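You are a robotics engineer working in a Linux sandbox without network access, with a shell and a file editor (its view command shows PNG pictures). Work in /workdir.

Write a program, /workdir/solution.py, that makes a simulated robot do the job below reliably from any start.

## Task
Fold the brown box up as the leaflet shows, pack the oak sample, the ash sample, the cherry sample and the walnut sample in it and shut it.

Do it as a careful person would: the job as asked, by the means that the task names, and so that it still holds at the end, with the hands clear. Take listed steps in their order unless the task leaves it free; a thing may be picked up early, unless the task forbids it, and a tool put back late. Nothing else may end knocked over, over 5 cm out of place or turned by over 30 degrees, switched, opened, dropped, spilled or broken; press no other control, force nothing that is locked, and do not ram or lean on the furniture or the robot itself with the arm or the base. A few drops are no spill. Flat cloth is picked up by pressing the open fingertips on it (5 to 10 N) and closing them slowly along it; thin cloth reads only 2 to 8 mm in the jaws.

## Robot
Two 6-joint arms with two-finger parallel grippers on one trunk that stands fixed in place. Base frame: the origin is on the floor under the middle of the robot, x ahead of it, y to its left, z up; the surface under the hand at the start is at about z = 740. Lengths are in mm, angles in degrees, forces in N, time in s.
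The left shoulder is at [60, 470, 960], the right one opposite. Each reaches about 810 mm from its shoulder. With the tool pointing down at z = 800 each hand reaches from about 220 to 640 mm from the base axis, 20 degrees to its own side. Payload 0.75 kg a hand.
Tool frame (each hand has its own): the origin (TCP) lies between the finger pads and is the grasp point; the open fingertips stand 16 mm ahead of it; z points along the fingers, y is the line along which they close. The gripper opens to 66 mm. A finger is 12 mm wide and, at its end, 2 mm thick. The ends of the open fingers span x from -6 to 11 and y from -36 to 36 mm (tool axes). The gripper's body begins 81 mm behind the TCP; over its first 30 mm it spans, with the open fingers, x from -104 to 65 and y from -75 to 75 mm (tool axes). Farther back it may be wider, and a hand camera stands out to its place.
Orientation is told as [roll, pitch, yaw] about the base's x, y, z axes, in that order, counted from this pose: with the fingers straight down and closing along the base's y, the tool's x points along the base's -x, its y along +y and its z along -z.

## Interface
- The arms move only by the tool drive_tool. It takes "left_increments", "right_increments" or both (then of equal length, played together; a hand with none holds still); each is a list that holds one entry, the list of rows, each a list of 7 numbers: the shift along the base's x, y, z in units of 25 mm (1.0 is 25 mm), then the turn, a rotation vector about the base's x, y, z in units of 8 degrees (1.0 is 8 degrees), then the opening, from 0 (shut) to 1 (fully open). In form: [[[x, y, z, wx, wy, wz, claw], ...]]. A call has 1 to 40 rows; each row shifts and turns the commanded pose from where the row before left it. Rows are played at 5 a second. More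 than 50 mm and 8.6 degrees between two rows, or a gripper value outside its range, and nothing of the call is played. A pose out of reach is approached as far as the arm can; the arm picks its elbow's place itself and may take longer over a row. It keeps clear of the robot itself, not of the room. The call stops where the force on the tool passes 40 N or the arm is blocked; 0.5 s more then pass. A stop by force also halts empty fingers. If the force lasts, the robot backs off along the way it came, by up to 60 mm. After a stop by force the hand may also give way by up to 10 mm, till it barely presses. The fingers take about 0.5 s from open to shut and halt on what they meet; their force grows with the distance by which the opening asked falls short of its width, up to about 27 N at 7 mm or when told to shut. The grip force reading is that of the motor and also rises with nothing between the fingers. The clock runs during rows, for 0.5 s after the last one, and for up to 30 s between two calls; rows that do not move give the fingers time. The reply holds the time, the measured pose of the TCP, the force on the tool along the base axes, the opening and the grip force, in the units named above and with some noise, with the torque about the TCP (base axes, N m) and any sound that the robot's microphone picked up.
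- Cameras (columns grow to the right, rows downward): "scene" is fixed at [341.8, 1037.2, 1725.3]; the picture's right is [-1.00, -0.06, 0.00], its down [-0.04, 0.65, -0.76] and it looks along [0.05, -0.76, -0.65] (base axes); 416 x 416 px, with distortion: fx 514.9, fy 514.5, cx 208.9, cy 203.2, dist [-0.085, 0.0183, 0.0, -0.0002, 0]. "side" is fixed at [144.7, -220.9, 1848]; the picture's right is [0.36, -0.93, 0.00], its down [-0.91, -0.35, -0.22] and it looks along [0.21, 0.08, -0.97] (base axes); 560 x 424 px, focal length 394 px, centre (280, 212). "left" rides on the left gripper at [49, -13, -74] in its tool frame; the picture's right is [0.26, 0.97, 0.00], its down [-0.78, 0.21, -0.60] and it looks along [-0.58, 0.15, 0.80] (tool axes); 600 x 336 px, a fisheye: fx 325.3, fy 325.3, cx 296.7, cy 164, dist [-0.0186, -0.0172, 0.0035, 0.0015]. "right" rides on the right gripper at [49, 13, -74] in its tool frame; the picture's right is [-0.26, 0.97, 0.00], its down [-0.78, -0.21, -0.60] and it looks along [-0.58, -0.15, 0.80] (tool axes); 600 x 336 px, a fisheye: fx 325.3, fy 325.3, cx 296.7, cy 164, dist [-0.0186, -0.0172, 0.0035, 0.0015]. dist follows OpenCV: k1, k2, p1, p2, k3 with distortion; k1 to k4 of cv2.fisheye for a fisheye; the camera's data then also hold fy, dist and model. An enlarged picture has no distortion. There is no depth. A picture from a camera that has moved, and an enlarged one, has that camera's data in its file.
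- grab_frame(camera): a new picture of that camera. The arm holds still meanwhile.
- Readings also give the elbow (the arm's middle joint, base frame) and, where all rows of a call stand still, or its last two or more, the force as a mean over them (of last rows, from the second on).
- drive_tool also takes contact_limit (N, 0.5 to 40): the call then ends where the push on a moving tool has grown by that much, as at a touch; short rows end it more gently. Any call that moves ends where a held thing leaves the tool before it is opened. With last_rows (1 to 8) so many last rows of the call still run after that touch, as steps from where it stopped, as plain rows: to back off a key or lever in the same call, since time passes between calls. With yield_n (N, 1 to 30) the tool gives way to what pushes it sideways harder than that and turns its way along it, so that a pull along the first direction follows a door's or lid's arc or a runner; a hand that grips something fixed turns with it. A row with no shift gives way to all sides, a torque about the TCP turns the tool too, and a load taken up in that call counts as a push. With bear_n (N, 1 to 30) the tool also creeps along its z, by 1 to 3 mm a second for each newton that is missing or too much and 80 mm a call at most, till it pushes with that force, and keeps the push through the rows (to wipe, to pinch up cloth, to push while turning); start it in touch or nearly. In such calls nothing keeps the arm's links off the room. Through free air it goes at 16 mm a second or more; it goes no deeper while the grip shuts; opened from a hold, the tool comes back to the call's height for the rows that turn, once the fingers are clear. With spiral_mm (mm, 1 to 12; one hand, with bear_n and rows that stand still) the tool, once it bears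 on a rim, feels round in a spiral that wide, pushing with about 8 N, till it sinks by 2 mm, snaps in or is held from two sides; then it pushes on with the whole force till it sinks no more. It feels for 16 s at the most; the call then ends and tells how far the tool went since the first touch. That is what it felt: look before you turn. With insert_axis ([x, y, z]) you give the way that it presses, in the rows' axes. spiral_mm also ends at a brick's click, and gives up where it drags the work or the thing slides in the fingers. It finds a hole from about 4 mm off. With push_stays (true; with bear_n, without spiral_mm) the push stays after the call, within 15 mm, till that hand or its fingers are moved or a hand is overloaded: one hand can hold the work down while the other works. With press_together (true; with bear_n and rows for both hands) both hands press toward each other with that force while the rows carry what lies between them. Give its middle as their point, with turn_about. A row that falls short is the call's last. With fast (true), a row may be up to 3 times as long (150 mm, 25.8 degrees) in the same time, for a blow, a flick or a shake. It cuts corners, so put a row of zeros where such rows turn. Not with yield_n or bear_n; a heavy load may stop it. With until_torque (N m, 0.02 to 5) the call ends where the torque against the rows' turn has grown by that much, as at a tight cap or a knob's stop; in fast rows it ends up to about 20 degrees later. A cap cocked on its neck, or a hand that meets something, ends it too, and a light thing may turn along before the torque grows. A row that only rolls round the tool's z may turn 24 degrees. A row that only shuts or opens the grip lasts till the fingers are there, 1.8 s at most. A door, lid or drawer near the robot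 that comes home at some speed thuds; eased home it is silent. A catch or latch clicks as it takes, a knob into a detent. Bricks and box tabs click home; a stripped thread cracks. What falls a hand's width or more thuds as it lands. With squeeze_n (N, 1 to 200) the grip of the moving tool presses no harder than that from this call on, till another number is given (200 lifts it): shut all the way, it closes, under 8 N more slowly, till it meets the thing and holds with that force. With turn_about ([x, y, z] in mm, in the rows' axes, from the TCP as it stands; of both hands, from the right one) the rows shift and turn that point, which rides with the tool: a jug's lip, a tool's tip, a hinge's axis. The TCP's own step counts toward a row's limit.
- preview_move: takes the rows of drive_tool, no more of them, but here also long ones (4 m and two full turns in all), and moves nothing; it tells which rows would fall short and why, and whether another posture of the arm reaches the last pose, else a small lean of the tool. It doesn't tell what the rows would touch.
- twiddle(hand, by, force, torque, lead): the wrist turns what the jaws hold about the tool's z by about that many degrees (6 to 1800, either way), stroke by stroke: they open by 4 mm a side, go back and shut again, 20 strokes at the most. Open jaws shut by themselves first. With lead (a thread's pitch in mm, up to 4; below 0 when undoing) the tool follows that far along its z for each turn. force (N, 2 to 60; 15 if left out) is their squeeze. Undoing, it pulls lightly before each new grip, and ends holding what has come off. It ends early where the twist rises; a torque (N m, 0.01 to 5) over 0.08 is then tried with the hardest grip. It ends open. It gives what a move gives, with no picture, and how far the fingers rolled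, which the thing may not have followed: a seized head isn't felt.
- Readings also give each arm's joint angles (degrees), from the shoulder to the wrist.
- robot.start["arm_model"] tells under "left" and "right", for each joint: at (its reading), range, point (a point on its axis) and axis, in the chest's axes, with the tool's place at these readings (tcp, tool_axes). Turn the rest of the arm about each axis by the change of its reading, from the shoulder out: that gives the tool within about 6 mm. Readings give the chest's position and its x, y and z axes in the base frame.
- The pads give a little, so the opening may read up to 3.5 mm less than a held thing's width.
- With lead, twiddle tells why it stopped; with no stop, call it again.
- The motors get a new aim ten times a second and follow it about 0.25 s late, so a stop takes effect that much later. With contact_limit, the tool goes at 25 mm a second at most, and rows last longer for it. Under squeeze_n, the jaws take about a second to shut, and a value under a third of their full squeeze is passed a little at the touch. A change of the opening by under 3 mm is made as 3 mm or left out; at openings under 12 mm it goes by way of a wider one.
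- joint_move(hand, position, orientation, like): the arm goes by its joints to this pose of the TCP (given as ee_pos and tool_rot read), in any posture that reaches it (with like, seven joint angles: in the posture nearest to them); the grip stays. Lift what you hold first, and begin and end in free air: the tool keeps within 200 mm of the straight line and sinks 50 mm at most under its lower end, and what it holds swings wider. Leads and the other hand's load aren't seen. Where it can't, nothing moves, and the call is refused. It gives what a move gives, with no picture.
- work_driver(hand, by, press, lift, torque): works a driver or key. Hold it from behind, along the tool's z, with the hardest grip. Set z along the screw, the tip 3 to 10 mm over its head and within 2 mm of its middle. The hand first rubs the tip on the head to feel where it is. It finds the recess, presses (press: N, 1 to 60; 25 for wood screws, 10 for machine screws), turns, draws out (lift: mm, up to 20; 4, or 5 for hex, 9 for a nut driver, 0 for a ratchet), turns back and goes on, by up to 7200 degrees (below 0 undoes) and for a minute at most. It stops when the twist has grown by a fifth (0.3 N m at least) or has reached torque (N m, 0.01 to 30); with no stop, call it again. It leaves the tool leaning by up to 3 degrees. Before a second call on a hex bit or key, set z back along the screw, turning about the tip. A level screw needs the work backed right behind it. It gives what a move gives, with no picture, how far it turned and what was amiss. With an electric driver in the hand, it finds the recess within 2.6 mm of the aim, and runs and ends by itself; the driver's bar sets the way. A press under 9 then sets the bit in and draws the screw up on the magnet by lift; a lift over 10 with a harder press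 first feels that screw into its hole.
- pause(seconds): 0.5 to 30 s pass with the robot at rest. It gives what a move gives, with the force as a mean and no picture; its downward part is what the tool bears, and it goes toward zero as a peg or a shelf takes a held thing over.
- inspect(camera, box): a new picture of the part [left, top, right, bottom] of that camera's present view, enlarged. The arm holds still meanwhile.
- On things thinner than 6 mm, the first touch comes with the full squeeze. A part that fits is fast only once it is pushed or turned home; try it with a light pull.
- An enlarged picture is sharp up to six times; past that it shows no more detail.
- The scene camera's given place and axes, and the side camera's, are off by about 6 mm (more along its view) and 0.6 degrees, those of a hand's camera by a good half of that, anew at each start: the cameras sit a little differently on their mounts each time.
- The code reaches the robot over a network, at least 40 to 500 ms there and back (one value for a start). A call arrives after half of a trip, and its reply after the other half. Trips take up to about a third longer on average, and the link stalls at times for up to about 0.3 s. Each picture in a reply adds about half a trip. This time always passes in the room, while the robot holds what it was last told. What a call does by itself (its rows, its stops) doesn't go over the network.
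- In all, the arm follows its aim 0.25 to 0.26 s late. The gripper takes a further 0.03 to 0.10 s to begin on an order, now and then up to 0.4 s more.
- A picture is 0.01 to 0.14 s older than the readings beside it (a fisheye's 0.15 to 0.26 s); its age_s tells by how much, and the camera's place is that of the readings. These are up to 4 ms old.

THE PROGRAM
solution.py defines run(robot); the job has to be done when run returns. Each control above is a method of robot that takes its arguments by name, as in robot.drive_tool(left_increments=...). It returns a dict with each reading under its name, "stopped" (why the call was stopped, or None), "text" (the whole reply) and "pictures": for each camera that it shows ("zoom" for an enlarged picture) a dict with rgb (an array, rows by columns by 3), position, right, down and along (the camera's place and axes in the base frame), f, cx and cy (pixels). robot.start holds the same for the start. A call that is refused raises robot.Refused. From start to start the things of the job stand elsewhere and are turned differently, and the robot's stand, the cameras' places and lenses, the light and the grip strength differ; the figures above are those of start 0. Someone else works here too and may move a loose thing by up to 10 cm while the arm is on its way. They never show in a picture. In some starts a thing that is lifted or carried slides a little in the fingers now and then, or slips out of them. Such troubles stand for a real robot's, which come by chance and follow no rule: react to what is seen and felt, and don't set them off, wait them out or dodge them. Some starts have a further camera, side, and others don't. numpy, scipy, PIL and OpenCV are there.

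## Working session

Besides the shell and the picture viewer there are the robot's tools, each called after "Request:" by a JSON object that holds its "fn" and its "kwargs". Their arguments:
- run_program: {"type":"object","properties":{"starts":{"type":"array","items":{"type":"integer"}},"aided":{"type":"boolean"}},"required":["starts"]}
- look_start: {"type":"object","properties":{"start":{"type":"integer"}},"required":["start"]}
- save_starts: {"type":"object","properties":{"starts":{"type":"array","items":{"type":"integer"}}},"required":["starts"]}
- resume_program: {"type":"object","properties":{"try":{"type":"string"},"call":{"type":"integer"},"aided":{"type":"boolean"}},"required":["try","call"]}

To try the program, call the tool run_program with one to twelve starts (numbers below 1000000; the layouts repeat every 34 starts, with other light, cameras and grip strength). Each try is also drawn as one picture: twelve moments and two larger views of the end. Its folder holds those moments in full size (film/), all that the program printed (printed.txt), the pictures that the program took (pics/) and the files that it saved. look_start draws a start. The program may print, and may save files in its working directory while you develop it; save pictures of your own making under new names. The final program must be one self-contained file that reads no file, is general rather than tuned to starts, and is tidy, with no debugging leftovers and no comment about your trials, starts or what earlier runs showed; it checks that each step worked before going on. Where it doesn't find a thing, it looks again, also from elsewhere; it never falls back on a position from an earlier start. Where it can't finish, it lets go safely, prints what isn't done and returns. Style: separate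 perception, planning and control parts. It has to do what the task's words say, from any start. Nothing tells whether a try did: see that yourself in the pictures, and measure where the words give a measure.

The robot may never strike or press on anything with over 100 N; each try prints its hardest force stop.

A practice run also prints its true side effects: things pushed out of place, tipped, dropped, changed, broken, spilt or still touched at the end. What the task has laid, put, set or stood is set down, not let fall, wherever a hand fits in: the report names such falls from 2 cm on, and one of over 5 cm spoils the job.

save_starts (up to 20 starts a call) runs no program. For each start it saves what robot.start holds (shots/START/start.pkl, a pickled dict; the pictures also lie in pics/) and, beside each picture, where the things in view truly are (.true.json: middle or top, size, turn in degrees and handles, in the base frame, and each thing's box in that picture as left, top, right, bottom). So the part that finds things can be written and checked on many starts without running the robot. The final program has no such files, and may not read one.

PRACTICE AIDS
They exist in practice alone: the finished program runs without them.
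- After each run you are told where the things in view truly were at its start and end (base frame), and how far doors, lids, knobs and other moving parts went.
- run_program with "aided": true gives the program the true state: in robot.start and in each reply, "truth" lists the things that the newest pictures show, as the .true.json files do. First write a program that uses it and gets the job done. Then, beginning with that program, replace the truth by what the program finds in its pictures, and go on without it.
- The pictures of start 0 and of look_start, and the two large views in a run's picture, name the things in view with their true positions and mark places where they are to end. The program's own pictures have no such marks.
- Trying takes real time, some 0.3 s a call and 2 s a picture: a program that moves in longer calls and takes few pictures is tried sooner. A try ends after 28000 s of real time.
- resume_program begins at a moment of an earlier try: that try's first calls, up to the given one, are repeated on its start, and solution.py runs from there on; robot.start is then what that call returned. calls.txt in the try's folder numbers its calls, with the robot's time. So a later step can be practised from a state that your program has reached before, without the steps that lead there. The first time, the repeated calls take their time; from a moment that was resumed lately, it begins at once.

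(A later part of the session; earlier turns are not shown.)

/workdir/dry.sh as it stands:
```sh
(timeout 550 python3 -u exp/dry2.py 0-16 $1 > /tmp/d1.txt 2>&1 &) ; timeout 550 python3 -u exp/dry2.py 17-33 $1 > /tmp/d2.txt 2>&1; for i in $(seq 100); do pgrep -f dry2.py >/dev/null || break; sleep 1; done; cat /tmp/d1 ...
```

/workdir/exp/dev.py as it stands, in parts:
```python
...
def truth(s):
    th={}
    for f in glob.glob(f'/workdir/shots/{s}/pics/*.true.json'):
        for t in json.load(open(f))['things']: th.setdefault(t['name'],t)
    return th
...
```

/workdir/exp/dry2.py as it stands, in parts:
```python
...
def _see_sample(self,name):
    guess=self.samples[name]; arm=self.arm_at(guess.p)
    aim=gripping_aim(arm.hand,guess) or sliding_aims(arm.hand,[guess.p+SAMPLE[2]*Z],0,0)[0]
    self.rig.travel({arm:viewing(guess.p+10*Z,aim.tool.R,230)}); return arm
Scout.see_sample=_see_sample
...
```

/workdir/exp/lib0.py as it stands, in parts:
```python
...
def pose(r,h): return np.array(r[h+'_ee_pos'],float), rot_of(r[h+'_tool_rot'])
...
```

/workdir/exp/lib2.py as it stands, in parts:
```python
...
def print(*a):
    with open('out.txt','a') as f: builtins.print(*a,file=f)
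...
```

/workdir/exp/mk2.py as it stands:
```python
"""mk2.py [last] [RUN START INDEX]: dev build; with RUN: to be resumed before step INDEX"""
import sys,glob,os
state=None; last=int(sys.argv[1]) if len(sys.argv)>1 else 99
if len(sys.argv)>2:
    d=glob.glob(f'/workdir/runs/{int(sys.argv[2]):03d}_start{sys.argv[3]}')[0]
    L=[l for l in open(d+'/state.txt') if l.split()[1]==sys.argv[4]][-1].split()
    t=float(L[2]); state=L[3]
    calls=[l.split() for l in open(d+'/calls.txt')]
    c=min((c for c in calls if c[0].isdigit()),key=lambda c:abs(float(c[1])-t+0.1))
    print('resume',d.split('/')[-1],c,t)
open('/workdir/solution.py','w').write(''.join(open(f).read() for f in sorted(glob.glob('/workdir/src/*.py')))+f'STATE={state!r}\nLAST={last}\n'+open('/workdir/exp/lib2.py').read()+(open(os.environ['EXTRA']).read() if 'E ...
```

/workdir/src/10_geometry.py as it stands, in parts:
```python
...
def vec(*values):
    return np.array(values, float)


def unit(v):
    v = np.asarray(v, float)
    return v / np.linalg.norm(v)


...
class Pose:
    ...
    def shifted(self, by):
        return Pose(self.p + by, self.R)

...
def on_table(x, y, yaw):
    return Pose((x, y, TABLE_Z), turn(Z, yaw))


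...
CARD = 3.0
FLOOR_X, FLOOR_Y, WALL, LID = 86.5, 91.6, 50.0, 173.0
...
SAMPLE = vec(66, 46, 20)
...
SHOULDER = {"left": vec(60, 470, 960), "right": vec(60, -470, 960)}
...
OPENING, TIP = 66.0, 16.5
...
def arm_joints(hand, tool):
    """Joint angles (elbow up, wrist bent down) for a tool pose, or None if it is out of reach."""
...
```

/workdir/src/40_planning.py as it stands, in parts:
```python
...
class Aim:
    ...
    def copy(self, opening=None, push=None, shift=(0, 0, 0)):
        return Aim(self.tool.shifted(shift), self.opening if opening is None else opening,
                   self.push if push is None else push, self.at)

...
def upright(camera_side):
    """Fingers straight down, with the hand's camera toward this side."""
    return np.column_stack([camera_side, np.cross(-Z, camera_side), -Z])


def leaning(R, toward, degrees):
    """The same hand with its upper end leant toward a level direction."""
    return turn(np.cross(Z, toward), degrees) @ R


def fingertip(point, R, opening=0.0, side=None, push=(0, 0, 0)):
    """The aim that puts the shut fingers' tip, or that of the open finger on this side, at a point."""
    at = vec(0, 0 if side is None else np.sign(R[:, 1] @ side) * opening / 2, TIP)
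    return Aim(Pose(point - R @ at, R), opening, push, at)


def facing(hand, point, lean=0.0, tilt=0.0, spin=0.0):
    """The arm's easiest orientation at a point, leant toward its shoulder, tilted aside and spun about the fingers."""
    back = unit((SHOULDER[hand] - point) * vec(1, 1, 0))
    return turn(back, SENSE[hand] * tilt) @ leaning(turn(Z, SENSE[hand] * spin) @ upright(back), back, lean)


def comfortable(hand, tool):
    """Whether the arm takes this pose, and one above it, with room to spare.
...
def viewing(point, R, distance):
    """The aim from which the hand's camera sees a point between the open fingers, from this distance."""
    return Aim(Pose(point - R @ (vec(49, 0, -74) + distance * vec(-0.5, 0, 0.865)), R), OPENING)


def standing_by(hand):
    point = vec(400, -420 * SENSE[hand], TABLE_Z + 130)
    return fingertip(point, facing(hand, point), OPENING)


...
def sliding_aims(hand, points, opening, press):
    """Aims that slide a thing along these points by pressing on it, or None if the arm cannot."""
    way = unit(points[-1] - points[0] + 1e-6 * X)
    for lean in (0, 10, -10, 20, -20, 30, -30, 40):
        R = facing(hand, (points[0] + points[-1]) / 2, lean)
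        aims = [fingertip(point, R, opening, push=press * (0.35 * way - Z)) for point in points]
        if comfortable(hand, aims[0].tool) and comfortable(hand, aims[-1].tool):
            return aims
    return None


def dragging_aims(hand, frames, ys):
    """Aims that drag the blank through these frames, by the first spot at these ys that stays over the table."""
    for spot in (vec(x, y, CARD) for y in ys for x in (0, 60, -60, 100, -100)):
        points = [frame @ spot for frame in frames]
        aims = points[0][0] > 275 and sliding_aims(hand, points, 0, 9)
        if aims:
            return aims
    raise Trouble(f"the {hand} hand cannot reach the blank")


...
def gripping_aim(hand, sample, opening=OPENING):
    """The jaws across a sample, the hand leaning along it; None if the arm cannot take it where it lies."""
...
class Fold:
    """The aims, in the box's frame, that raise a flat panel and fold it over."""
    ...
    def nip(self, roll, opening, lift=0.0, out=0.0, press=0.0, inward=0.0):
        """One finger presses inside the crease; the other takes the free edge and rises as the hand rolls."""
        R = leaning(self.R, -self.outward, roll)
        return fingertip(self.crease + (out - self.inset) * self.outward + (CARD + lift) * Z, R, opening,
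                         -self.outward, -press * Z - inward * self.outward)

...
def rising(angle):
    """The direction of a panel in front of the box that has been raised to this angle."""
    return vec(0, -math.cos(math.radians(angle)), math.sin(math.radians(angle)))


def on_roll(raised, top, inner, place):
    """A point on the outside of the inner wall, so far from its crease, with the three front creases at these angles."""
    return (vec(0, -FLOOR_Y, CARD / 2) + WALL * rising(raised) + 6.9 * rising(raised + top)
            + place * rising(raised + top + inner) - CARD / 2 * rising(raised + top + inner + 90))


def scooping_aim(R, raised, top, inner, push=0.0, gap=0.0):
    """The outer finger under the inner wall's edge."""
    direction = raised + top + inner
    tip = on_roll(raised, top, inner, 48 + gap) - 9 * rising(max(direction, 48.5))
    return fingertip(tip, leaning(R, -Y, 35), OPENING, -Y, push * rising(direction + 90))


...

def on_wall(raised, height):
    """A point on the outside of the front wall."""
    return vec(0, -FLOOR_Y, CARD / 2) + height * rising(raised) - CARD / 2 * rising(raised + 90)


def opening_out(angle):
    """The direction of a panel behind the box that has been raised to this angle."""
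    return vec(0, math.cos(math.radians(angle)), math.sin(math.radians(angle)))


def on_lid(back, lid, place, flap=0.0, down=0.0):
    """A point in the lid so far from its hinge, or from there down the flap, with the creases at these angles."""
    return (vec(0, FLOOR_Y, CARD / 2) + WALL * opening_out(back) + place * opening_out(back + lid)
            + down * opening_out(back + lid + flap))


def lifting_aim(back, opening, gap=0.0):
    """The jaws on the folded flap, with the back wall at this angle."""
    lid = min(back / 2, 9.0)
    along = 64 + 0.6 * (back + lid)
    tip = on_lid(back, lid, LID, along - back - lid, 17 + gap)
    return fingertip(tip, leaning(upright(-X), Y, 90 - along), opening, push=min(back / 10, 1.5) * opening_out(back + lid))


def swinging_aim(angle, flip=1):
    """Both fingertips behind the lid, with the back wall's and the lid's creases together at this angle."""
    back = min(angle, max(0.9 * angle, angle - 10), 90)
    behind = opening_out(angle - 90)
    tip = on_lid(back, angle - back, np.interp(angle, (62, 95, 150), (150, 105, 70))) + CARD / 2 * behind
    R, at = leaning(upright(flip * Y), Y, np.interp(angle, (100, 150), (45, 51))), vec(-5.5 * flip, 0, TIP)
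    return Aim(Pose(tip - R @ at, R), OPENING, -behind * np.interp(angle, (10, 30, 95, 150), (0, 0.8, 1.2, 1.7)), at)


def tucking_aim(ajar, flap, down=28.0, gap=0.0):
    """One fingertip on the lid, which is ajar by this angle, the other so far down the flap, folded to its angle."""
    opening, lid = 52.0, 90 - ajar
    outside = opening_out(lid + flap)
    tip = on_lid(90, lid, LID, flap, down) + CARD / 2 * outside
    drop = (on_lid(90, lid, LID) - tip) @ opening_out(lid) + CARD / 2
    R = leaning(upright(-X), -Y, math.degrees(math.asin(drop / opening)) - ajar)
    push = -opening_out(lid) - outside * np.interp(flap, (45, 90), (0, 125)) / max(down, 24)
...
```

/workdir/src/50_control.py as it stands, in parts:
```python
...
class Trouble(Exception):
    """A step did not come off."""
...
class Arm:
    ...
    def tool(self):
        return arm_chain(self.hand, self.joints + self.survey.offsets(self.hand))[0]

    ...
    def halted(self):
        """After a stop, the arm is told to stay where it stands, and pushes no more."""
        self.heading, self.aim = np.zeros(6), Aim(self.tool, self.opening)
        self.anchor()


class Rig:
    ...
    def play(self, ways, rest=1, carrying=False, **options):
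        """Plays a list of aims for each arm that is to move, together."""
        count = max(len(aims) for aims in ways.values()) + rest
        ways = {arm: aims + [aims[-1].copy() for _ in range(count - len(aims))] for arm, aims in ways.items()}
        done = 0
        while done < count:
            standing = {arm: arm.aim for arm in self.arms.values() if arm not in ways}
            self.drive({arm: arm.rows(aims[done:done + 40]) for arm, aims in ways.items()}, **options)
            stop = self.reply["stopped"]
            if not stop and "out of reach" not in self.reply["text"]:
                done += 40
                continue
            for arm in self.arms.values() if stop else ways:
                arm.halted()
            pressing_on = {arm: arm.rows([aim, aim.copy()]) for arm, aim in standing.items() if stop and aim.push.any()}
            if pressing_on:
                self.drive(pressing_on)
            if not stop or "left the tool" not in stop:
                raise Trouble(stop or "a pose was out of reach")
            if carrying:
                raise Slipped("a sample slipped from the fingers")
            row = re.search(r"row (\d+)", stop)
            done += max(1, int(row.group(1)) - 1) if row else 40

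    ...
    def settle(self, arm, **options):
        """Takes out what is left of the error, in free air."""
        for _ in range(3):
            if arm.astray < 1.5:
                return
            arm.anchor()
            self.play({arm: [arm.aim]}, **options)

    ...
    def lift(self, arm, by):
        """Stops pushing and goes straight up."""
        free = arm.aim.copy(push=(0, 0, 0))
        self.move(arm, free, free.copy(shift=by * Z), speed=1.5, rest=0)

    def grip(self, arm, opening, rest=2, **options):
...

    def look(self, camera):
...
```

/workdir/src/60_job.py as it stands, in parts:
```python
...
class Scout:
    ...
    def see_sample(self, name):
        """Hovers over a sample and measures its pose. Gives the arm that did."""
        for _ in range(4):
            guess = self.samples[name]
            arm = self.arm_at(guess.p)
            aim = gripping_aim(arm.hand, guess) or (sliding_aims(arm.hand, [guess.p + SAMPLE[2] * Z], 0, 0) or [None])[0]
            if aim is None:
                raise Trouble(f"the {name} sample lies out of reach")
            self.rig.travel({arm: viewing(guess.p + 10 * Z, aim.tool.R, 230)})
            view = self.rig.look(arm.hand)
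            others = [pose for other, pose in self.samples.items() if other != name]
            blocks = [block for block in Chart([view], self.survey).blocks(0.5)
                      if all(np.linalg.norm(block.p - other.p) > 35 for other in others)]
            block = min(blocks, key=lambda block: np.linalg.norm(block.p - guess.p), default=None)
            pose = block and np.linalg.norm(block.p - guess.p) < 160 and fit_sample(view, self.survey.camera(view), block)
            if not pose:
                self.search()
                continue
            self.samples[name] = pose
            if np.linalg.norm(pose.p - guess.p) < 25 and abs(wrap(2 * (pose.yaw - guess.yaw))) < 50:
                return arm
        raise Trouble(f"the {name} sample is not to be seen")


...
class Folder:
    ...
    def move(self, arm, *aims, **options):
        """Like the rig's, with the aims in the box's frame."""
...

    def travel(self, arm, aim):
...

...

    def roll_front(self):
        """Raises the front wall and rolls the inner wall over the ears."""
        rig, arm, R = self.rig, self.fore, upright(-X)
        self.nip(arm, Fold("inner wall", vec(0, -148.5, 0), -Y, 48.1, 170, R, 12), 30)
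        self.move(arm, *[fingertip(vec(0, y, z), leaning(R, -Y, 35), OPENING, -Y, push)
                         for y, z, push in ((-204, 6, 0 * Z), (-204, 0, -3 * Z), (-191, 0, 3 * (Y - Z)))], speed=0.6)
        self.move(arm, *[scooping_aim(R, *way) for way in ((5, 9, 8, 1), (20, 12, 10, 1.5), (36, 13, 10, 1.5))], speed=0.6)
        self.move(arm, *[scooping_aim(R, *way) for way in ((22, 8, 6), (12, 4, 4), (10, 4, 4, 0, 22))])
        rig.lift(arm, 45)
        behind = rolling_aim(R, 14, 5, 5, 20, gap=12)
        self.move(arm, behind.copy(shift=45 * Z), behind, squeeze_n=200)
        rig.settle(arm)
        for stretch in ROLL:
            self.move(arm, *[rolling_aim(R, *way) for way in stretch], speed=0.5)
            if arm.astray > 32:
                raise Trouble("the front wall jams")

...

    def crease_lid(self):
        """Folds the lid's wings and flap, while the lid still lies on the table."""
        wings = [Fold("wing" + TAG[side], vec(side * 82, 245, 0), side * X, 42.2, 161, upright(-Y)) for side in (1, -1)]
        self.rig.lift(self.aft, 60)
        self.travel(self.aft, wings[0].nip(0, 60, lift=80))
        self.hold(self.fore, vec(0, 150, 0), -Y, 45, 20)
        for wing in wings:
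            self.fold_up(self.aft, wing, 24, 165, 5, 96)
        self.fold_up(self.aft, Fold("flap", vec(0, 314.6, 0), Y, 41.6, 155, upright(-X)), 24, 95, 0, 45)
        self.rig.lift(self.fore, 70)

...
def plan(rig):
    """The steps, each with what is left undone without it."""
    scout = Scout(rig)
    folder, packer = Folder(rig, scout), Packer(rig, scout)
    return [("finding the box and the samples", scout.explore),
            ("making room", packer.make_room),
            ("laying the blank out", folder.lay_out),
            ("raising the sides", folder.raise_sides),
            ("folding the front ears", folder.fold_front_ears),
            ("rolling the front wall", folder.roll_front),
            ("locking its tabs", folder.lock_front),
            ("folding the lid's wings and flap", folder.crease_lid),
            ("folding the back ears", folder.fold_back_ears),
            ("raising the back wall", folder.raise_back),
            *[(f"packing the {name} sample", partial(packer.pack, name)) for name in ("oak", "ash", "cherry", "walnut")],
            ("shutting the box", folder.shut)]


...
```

```bash
cd /workdir && cp -r src src_bak_1530 && python3 - <<'E'
import re
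p='src/40_planning.py'; s=open(p).read()
a=s.index('def scooping_aim'); b=s.index('def opening_out')
s=s[:a]+'''def on_wall(raised, height):
    """A point on the outside of the front wall."""
    return vec(0, -FLOOR_Y, CARD / 2) + height * rising(raised) - CARD / 2 * rising(raised + 90)


def at_front(lean):
    """The jaws closing along the box, the hand leaning away from its front."""
    return leaning(upright(-X), -Y, lean)


def scooping_aim(raised, top, inner, push=0.0, gap=0.0):
    """The outer finger under the inner wall's edge."""
    direction = raised + top + inner
    tip = on_roll(raised, top, inner, 48 + gap) - 9 * rising(max(direction, 48.5))
    return fingertip(tip, at_front(35), OPENING, -Y, push * rising(direction + 90))


def leading_aim(raised, top, inner, opening, push=(0, 0), gap=0.0):
    """The back of the finger on the box's side leads the inner wall's edge up and over."""
    direction = raised + top + inner
    tip = on_roll(raised, top, inner, 48 + gap) - 16 * rising(max(direction, np.interp(direction, (50, 100), (104, 116))))
    return fingertip(tip - 2 * Y, at_front(np.interp(direction, (50, 100), (12, 0))), opening, Y, (0, *push))


def curling_aim(raised, top, inner, force, gap=0.0):
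    """That finger's tip pushes the inner wall toward the front wall's foot, so that the top's outer crease gives."""
    tip = on_roll(raised, top, inner, 33) - gap * rising(raised + top + inner + 90)
    return fingertip(tip, at_front(0), 50, Y, force * unit(on_wall(raised, 0) - tip))


def raising_aim(raised, push=2.5, gap=0.0):
    """The outer finger under the front wall, the other beyond the inner wall."""
    tip = on_wall(raised, WALL + 1) - 10 * rising(max(raised, 54.5)) - gap * Y
    return fingertip(tip, at_front(42), OPENING, -Y, push * rising(raised + 90))


def folding_aim(top, inner, press, gap=0.0, place=39.0):
    """One fingertip on the upright front wall, the other on the inner wall, so far from its crease."""
    tip = on_roll(90, top, inner, place) - gap * rising(180 + top + inner)
    other = on_wall(90, min(38.0, tip[2] - 3.5))
    span = tip - other
    return fingertip(other, at_front(math.degrees(math.atan2(span[2], span[1]))), np.linalg.norm(span), -Y, -press * Z)


def pinching_aim(height, opening, lean, press=0.0):
    """The jaws on the foot of the front wall and of the inner wall."""
    return fingertip(vec(0, max(opening, 10) / 2 - 93.1, height), at_front(lean), opening, push=-press * Z)


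'''+s[b:]
s=s.replace('''def standing_by(hand):''','''def distant_view(hand, point):
    """The steepest view that the arm can take of a point beyond its grip."""
    for lean in (0, 10, 20, 30):
        for distance in (230, 290, 350):
            aim = viewing(point, facing(hand, point, lean), distance)
            if comfortable(hand, aim.tool):
                return aim
    raise Trouble(f"the {hand} hand cannot look at {np.round(point)}")


def standing_by(hand):''')
open(p,'w').write(s)

p='src/60_job.py'; s=open(p).read()
s=s.replace('''            aim = gripping_aim(arm.hand, guess) or (sliding_aims(arm.hand, [guess.p + SAMPLE[2] * Z], 0, 0) or [None])[0]
            if aim is None:
                raise Trouble(f"the {name} sample lies out of reach")
            self.rig.travel({arm: viewing(guess.p + 10 * Z, aim.tool.R, 230)})
''','''            aim, middle = gripping_aim(arm.hand, guess), guess.p + SAMPLE[2] / 2 * Z
            self.rig.travel({arm: viewing(middle, aim.tool.R, 230) if aim else distant_view(arm.hand, middle)})
''')
a=s.index('    def roll_front'); b=s.index('    def crease_lid')
s=s[:a]+'''    def curl_front(self):
        """Lifts the inner wall and bends the top's outer crease well over, while the front wall stays low."""
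        rig, arm = self.rig, self.fore
        self.nip(arm, Fold("inner wall", vec(0, -148.5, 0), -Y, 48.1, 170, at_front(0), 12), 30)
        self.move(arm, *[fingertip(vec(0, y, z), at_front(35), OPENING, -Y, push)
                         for y, z, push in ((-204, 6, 0 * Z), (-204, 0, -3 * Z), (-191, 0, 3 * (Y - Z)))], speed=0.6)
        self.move(arm, scooping_aim(5, 9, 8, 1), scooping_aim(20, 12, 10, 1.5), scooping_aim(36, 13, 10, 1.5), speed=0.6)
        self.move(arm, scooping_aim(22, 8, 6), scooping_aim(12, 4, 4), scooping_aim(10, 4, 4, gap=22))
        rig.lift(arm, 45)
        behind = leading_aim(14, 5, 5, 20, gap=12)
        self.move(arm, behind.copy(shift=45 * Z), behind, squeeze_n=200)
        rig.settle(arm)
        self.move(arm, leading_aim(14, 5, 5, 20, (1, 0)), leading_aim(25, 10, 9, 20, (2.5, 0)),
                  leading_aim(33, 18, 15, 20, (3, -1.5)), leading_aim(36, 30, 20, 30, (2.5, -1.5)), speed=0.5)
        self.move(arm, leading_aim(39, 44, 21, 40, (2, -1.5)), leading_aim(43, 56, 21, 50, (1.5, -2)), speed=0.5)
        self.move(arm, curling_aim(30, 58, 26, 4), curling_aim(18, 70, 26, 4), speed=0.5)
        self.move(arm, curling_aim(17, 88, 24, 4), speed=0.4)
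        self.move(arm, curling_aim(15, 106, 22, 4), speed=0.4, rest=20)
        self.move(arm, curling_aim(15, 75, 16, 1), curling_aim(15, 58, 12, 0, gap=8), speed=0.6)
        rig.lift(arm, 75)
        self.angles.update(front=13, top=62, inner=12)
        rig.look(arm.hand)

    def lock_front(self):
        """Raises the front wall, rolls the inner wall over the ears and presses its tabs into the slots."""
        rig, arm = self.rig, self.fore
        first = raising_aim(13, 0, gap=14)
        self.move(arm, first.copy(shift=vec(0, -25, 80)), first.copy(shift=vec(0, -12, 18)), first.copy(shift=3 * Z))
        rig.settle(arm)
        for angles in ((13, 22, 32, 42), (52, 62), (70, 78), (86,)):
            self.move(arm, *[raising_aim(angle) for angle in angles], speed=0.5)
        for way in ((56, 14, 0, 9, 43), (60, 15, 1), (75, 20, 5), (72, 36, 7), (70, 50, 7), (70, 65, 6), (72, 80, 4), (74, 95, 3)):
            self.move(arm, folding_aim(*way), speed=0.5)
        self.move(arm, pinching_aim(16, 10, 8), pinching_aim(16, 0, 8), speed=0.35, rest=3)
        self.move(arm, pinching_aim(15, 0, 8, 15), pinching_aim(14, 0, -7, 19), speed=0.5, rest=4)
        self.move(arm, pinching_aim(14, 0, -7), pinching_aim(14, 18, -7), speed=0.7)
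        rig.grip(arm, 35)
        rig.lift(arm, 60)
        self.angles.update({name: 89.5 for name in ("side+", "side-", "front", "top", "inner", "front ear+", "front ear-")})
        above = fingertip(vec(0, -86.5, 62), upright(-Y), OPENING)
        self.travel(arm, above)
        rig.settle(arm)
        for press in (8, 16, 24):
            self.move(arm, above.copy(shift=-9 * Z, push=-press * Z), rest=2)
        rig.lift(arm, 60)
        rig.look(arm.hand)

'''+s[b:]
s=s.replace('''("rolling the front wall", folder.roll_front),
            ("locking its tabs", folder.lock_front),''','''("curling the front wall", folder.curl_front),
            ("locking its tabs", folder.lock_front),''')
open(p,'w').write(s)

p='src/50_control.py'; s=open(p).read()
a=s.index('            stop = self.reply["stopped"]'); b=s.index('            pressing_on =')
s=s[:a]+'''            stop = self.reply["stopped"]
            if not stop:
                if "out of reach" in self.reply["text"] and max(arm.astray for arm in ways) > 30:
                    for arm in ways:
                        arm.halted()
                    raise Trouble("a pose is out of reach")
                done += 40
                continue
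            for arm in self.arms.values():
                arm.halted()
'''+s[b:]
s=s.replace('if stop and aim.push.any()}','if aim.push.any()}').replace('''            if not stop or "left the tool" not in stop:
                raise Trouble(stop or "a pose was out of reach")''','''            if "left the tool" not in stop:
                raise Trouble(stop)''')
open(p,'w').write(s)
E
sed -i 's/^    aim=gripping_aim(arm.hand,guess) or sliding_aims.*$/    aim=gripping_aim(arm.hand,guess)/; s/^    self.rig.travel({arm:viewing(guess.p+10\*Z,aim.tool.R,230)}); return arm/    self.rig.travel({arm:viewing(guess.p+10*Z,aim.tool.R,230) if aim else distant_view(arm.hand,guess.p+10*Z)}); return arm/' exp/dry2.py
timeout 500 python3 exp/dry2.py 27,17 0-6; python3 exp/mk2.py 6
```

```text
layout 27
   TROUBLE 1 a sample lies out of reach
   time 46
layout 17
   moved [('ash', array([ 464., -336.]), array([ 496., -352.])), ('cherry', array([252., 208.]), array([420., 504.]))]
    fold_front_ears {'gap': 27}
   time 357
```

```bash
cd /workdir && python3 - <<'E'
exec(open('exp/dev.py').read())
for p in ((625,69),(600,69),(580,100),(560,120),(540,140)):
    top=vec(*p,760)
    print(p,[l for l in (0,10,20,30,40,50) if comfortable('left',fingertip(top,facing('left',top,l),28).tool)], gripping_aim('left',on_table(*p,-129)) is not None)
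    for l in (30,40,50):
        t=fingertip(top,facing('left',top,l),28).tool; print('   ',l,arm_joints('left',t),arm_joints('left',t.shifted(100*Z)))
R=[]
for s in range(34):
    th=truth(s)
    for n,t in th.items():
        if n.endswith('sample') and 'goal' not in n:
            c=np.array(t['centre']); h='left' if c[1]>0 else 'right'; pose=on_table(*c[:2],t['yaw'])
            if not gripping_aim(h,pose): R.append((s,n[:3],c[:2].round(),round(np.linalg.norm((c-SHOULDER[h])[:2])),sliding_aims(h,[pose.p+20*Z],28,0) is not None))
for r in R: print(r)
E
```

```text
(625, 69) [40] False
    30 [35.4 64.9 41.7 -0.  43.4  0. ] [35.4 57.6 36.7 -0.  55.7  0. ]
    40 [35.4 58.7 58.8  0.  22.5  0. ] [35.4 49.1 57.4  0.  33.5  0. ]
    50 [35.4 56.7 69.1 -0.   4.2  0. ] [35.4 45.5 69.9 -0.  14.6  0. ]
(600, 69) [30, 40] False
    30 [36.6 58.9 53.9  0.  37.2 -0. ] [36.6 50.6 50.4  0.  49.1 -0. ]
    40 [36.6 54.6 67.5 -0.  17.9  0. ] [36.6 44.4 66.3 -0.  29.2  0. ]
    50 [36.6 53.3 76.5 -0.   0.2  0. ] [36.6 41.6 77.3 -0.  11.1  0. ]
(580, 100) [20, 30] False
    30 [35.4 51.4 69.3 -0.  29.4  0. ] [35.4 42.  66.5 -0.  41.5 -0. ]
    40 [35.4 48.6 80.   0.  11.3  0. ] [35.4 37.7 79.   0.  23.3 -0. ]
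    50 [  35.4   48.3   87.7  180.     6.  -180. ] [35.4 35.9 88.4  0.   5.8 -0. ]
(560, 120) [20, 30] False
    30 [35.  46.5 79.4 -0.  24.2  0. ] [35.  36.4 76.8 -0.  36.8  0. ]
    40 [35.  44.5 88.9 -0.   6.6  0. ] [35.  32.9 87.8 -0.  19.2  0. ]
    50 [  35.    44.8   95.8 -180.    10.5  180. ] [35.  31.6 96.5 -0.   1.9  0. ]
(540, 140) [10, 20, 30] False
    30 [34.5 42.2 88.3 -0.  19.6  0. ] [34.5 31.4 85.8 -0.  32.8 -0. ]
    40 [34.5 40.8 96.9 -0.   2.3  0. ] [34.5 28.5 95.9 -0.  15.6  0. ]
    50 [ 34.5  41.6 103.3 180.   14.9 180. ] [  34.5   27.6  104.   180.     1.5 -180. ]
(1, 'wal', array([ 652., -266.]), 626, True)
(3, 'wal', array([ 664., -274.]), 635, True)
(6, 'che', array([268., 170.]), 365, True)
(9, 'oak', array([249., 384.]), 208, True)
(9, 'che', array([621., 335.]), 577, True)
(9, 'wal', array([ 545., -318.]), 508, True)
(10, 'che', array([628., 273.]), 601, True)
(11, 'wal', array([ 663., -267.]), 636, True)
(12, 'che', array([684., 271.]), 655, True)
(12, 'wal', array([ 675., -394.]), 620, True)
(13, 'che', array([611., 168.]), 628, True)
(16, 'oak', array([594., 124.]), 636, True)
(16, 'ash', array([ 544., -293.]), 515, True)
(17, 'che', array([246., 212.]), 318, True)
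(18, 'wal', array([ 648., -359.]), 598, True)
(20, 'oak', array([230., 417.]), 178, True)
(21, 'ash', array([ 614., -209.]), 612, True)
(22, 'ash', array([ 315., -425.]), 259, True)
(23, 'oak', array([568., 213.]), 569, True)
(23, 'ash', array([ 603., -230.]), 594, True)
(25, 'oak', array([333., 480.]), 273, True)
(25, 'che', array([604., 325.]), 563, True)
(26, 'wal', array([ 609., -286.]), 579, True)
(27, 'che', array([625.,  69.]), 693, True)
(28, 'che', array([556., 391.]), 502, True)
(28, 'wal', array([ 650., -356.]), 601, True)
(30, 'oak', array([619., 347.]), 572, True)
(31, 'ash', array([ 243., -440.]), 185, True)
(33, 'oak', array([235., 305.]), 241, True)
```

```bash
cd /workdir && python3 - <<'E'
p='src/40_planning.py'; s=open(p).read()
a=s.index('    way = unit(points[-1] - points[0] + 1e-6 * X)'); b=s.index('def dragging_aims')
s=s[:a]+'''    push = press * (0.35 * unit(points[-1] - points[0] + 1e-6 * X) - Z)

    def aim(point, lean):
        return fingertip(point, facing(hand, (points[0] + points[-1]) / 2, lean), opening, push=push)

    first, last = ([lean for lean in (0, 10, -10, 20, -20, 30, -30, 40, 45) if comfortable(hand, aim(point, lean).tool)]
                   for point in (points[0], points[-1]))
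    leans = min(((a, b) for a in first for b in last if abs(a - b) <= 20), key=np.ptp, default=None)
    return leans and [aim(point, lean) for point, lean in zip(points, np.linspace(*leans, len(points)))]


'''+s[b:]
open(p,'w').write(s)
E
./dry.sh 0-2; python3 exp/mk2.py 6
```

```text
 0 moved ['oak', [440 340], [456 372], 'ash', [ 272 -340], [ 273 -390]]
 1 slide<reach_for {'rleaf': -42} slide<reach_for {'rleaf': -49} moved ['oak', [540 252], [416 416], 'walnut', [ 656 -264], [ 520 -328]]
 2 moved ['oak', [388 296], [408 368], 'ash', [ 328 -484], [ 416 -524], 'cherry', [532 164], [520 320]]
 3 slide<reach_for {'rleaf': -56} slide<reach_for {'rleaf': -63} moved ['walnut', [ 668 -276], [ 622 -365]]
 4 moved ['oak', [436 376], [456 396], 'cherry', [536 300], [520 484]]
 5 moved ['oak', [ 484 -384], [ 492 -392], 'cherry', [328 256], [420 468]]
 6 moved ['cherry', [268 172], [500 352]]
 7 moved ['cherry', [496 260], [520 320]]
 8 moved ['cherry', [504 304], [520 328]]
 9 slide<reach_for {'rpitch': 16} lift<slide {'rpitch': 16} moved ['oak', [252 380], [416 412], 'ash', [ 356 -352], [ 408 -372], 'cherry', [624 328], [586 392], 'walnut', [ 544 -324], [ 496 -338]]
 10 slide<reach_for {'lleaf': -16} slide<reach_for {'lleaf': -22} moved ['cherry', [632 268], [516 448]]
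 11 slide<reach_for {'rleaf': -56} slide<reach_for {'rleaf': -63} moved ['walnut', [ 672 -264], [ 616 -376]]
 12 slide<reach_for {'lleaf': -39} slide<reach_for {'lleaf': -46} slide<reach_for {'lpitch': 15, 'lleaf': -46} lift<slide {'lpitch': 15} moved ['cherry', [688 272], [607 427], 'walnut', [ 680 -392], [ 606 -401]]
 13 slide<reach_for {'lleaf': -13} moved ['ash', [ 640 -360], [ 566 -374], 'cherry', [612 176], [520 312]]
 14 moved ['cherry', [504 244], [520 320], 'walnut', [ 528 -368], [ 520 -384]]
 15 moved ['oak', [508 104], [520 364], 'cherry', [472 264], [408 368]]
 16 moved ['oak', [592 124], [496 352], 'ash', [ 548 -292], [ 512 -332]]
 17 moved ['ash', [ 464 -336], [ 496 -352], 'cherry', [252 208], [420 504]]
 18 moved ['walnut', [ 644 -356], [ 595 -366]]
 19 moved ['walnut', [ 392 -244], [ 420 -504]]
 20 take<make_room {'rpitch': 16} grip<take {'rpitch': 16} take<make_room {'rpitch': 17} moved ['oak', [228 412], [285 461], 'ash', [ 316 -300], [ 488 -352]]
 21 slide<reach_for {'rleaf': -12} moved ['oak', [424 316], [488 356], 'ash', [ 612 -216], [ 520 -328], 'walnut', [ 276 -240], [ 408 -372]]
 22 moved ['oak', [504 164], [520 320], 'ash', [ 308 -424], [ 322 -498], 'cherry', [436 240], [420 368]]
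 23 moved ['oak', [568 208], [444 384], 'ash', [ 600 -236], [ 520 -328]]
 24 moved ['oak', [392 288], [484 360], 'ash', [ 396 -284], [ 408 -372], 'walnut', [ 512 -304], [ 520 -328]]
 25 moved ['oak', [336 476], [379 502], 'ash', [ 300 -268], [ 416 -404], 'cherry', [604 324], [507 350], 'walnut', [ 488 -316], [ 508 -332]]
 26 moved ['ash', [ 400 -344], [ 408 -372], 'cherry', [428 296], [488 356], 'walnut', [ 608 -284], [ 520 -328]]
 27 slide<reach_for {'lpitch': 13} lift<slide {'lpitch': 14} moved ['oak', [492 324], [512 332], 'cherry', [624 68], [408 372]]
 28 moved ['ash', [ 532 -276], [ 520 -328], 'walnut', [ 648 -352], [ 581 -385]]
 29 moved ['ash', [ 336 -304], [ 412 -388], 'cherry', [472 220], [420 440], 'walnut', [ 428 -272], [ 512 -332]]
 30 moved ['oak', [608 336], [511 360], 'cherry', [308 312], [420 428]]
 31 moved ['oak', [416 280], [508 348], 'ash', [ 252 -440], [ 292 -469]]
 32 moved ['oak', [312 244], [408 372]]
 33 moved ['oak', [228 308], [301 439]]
```

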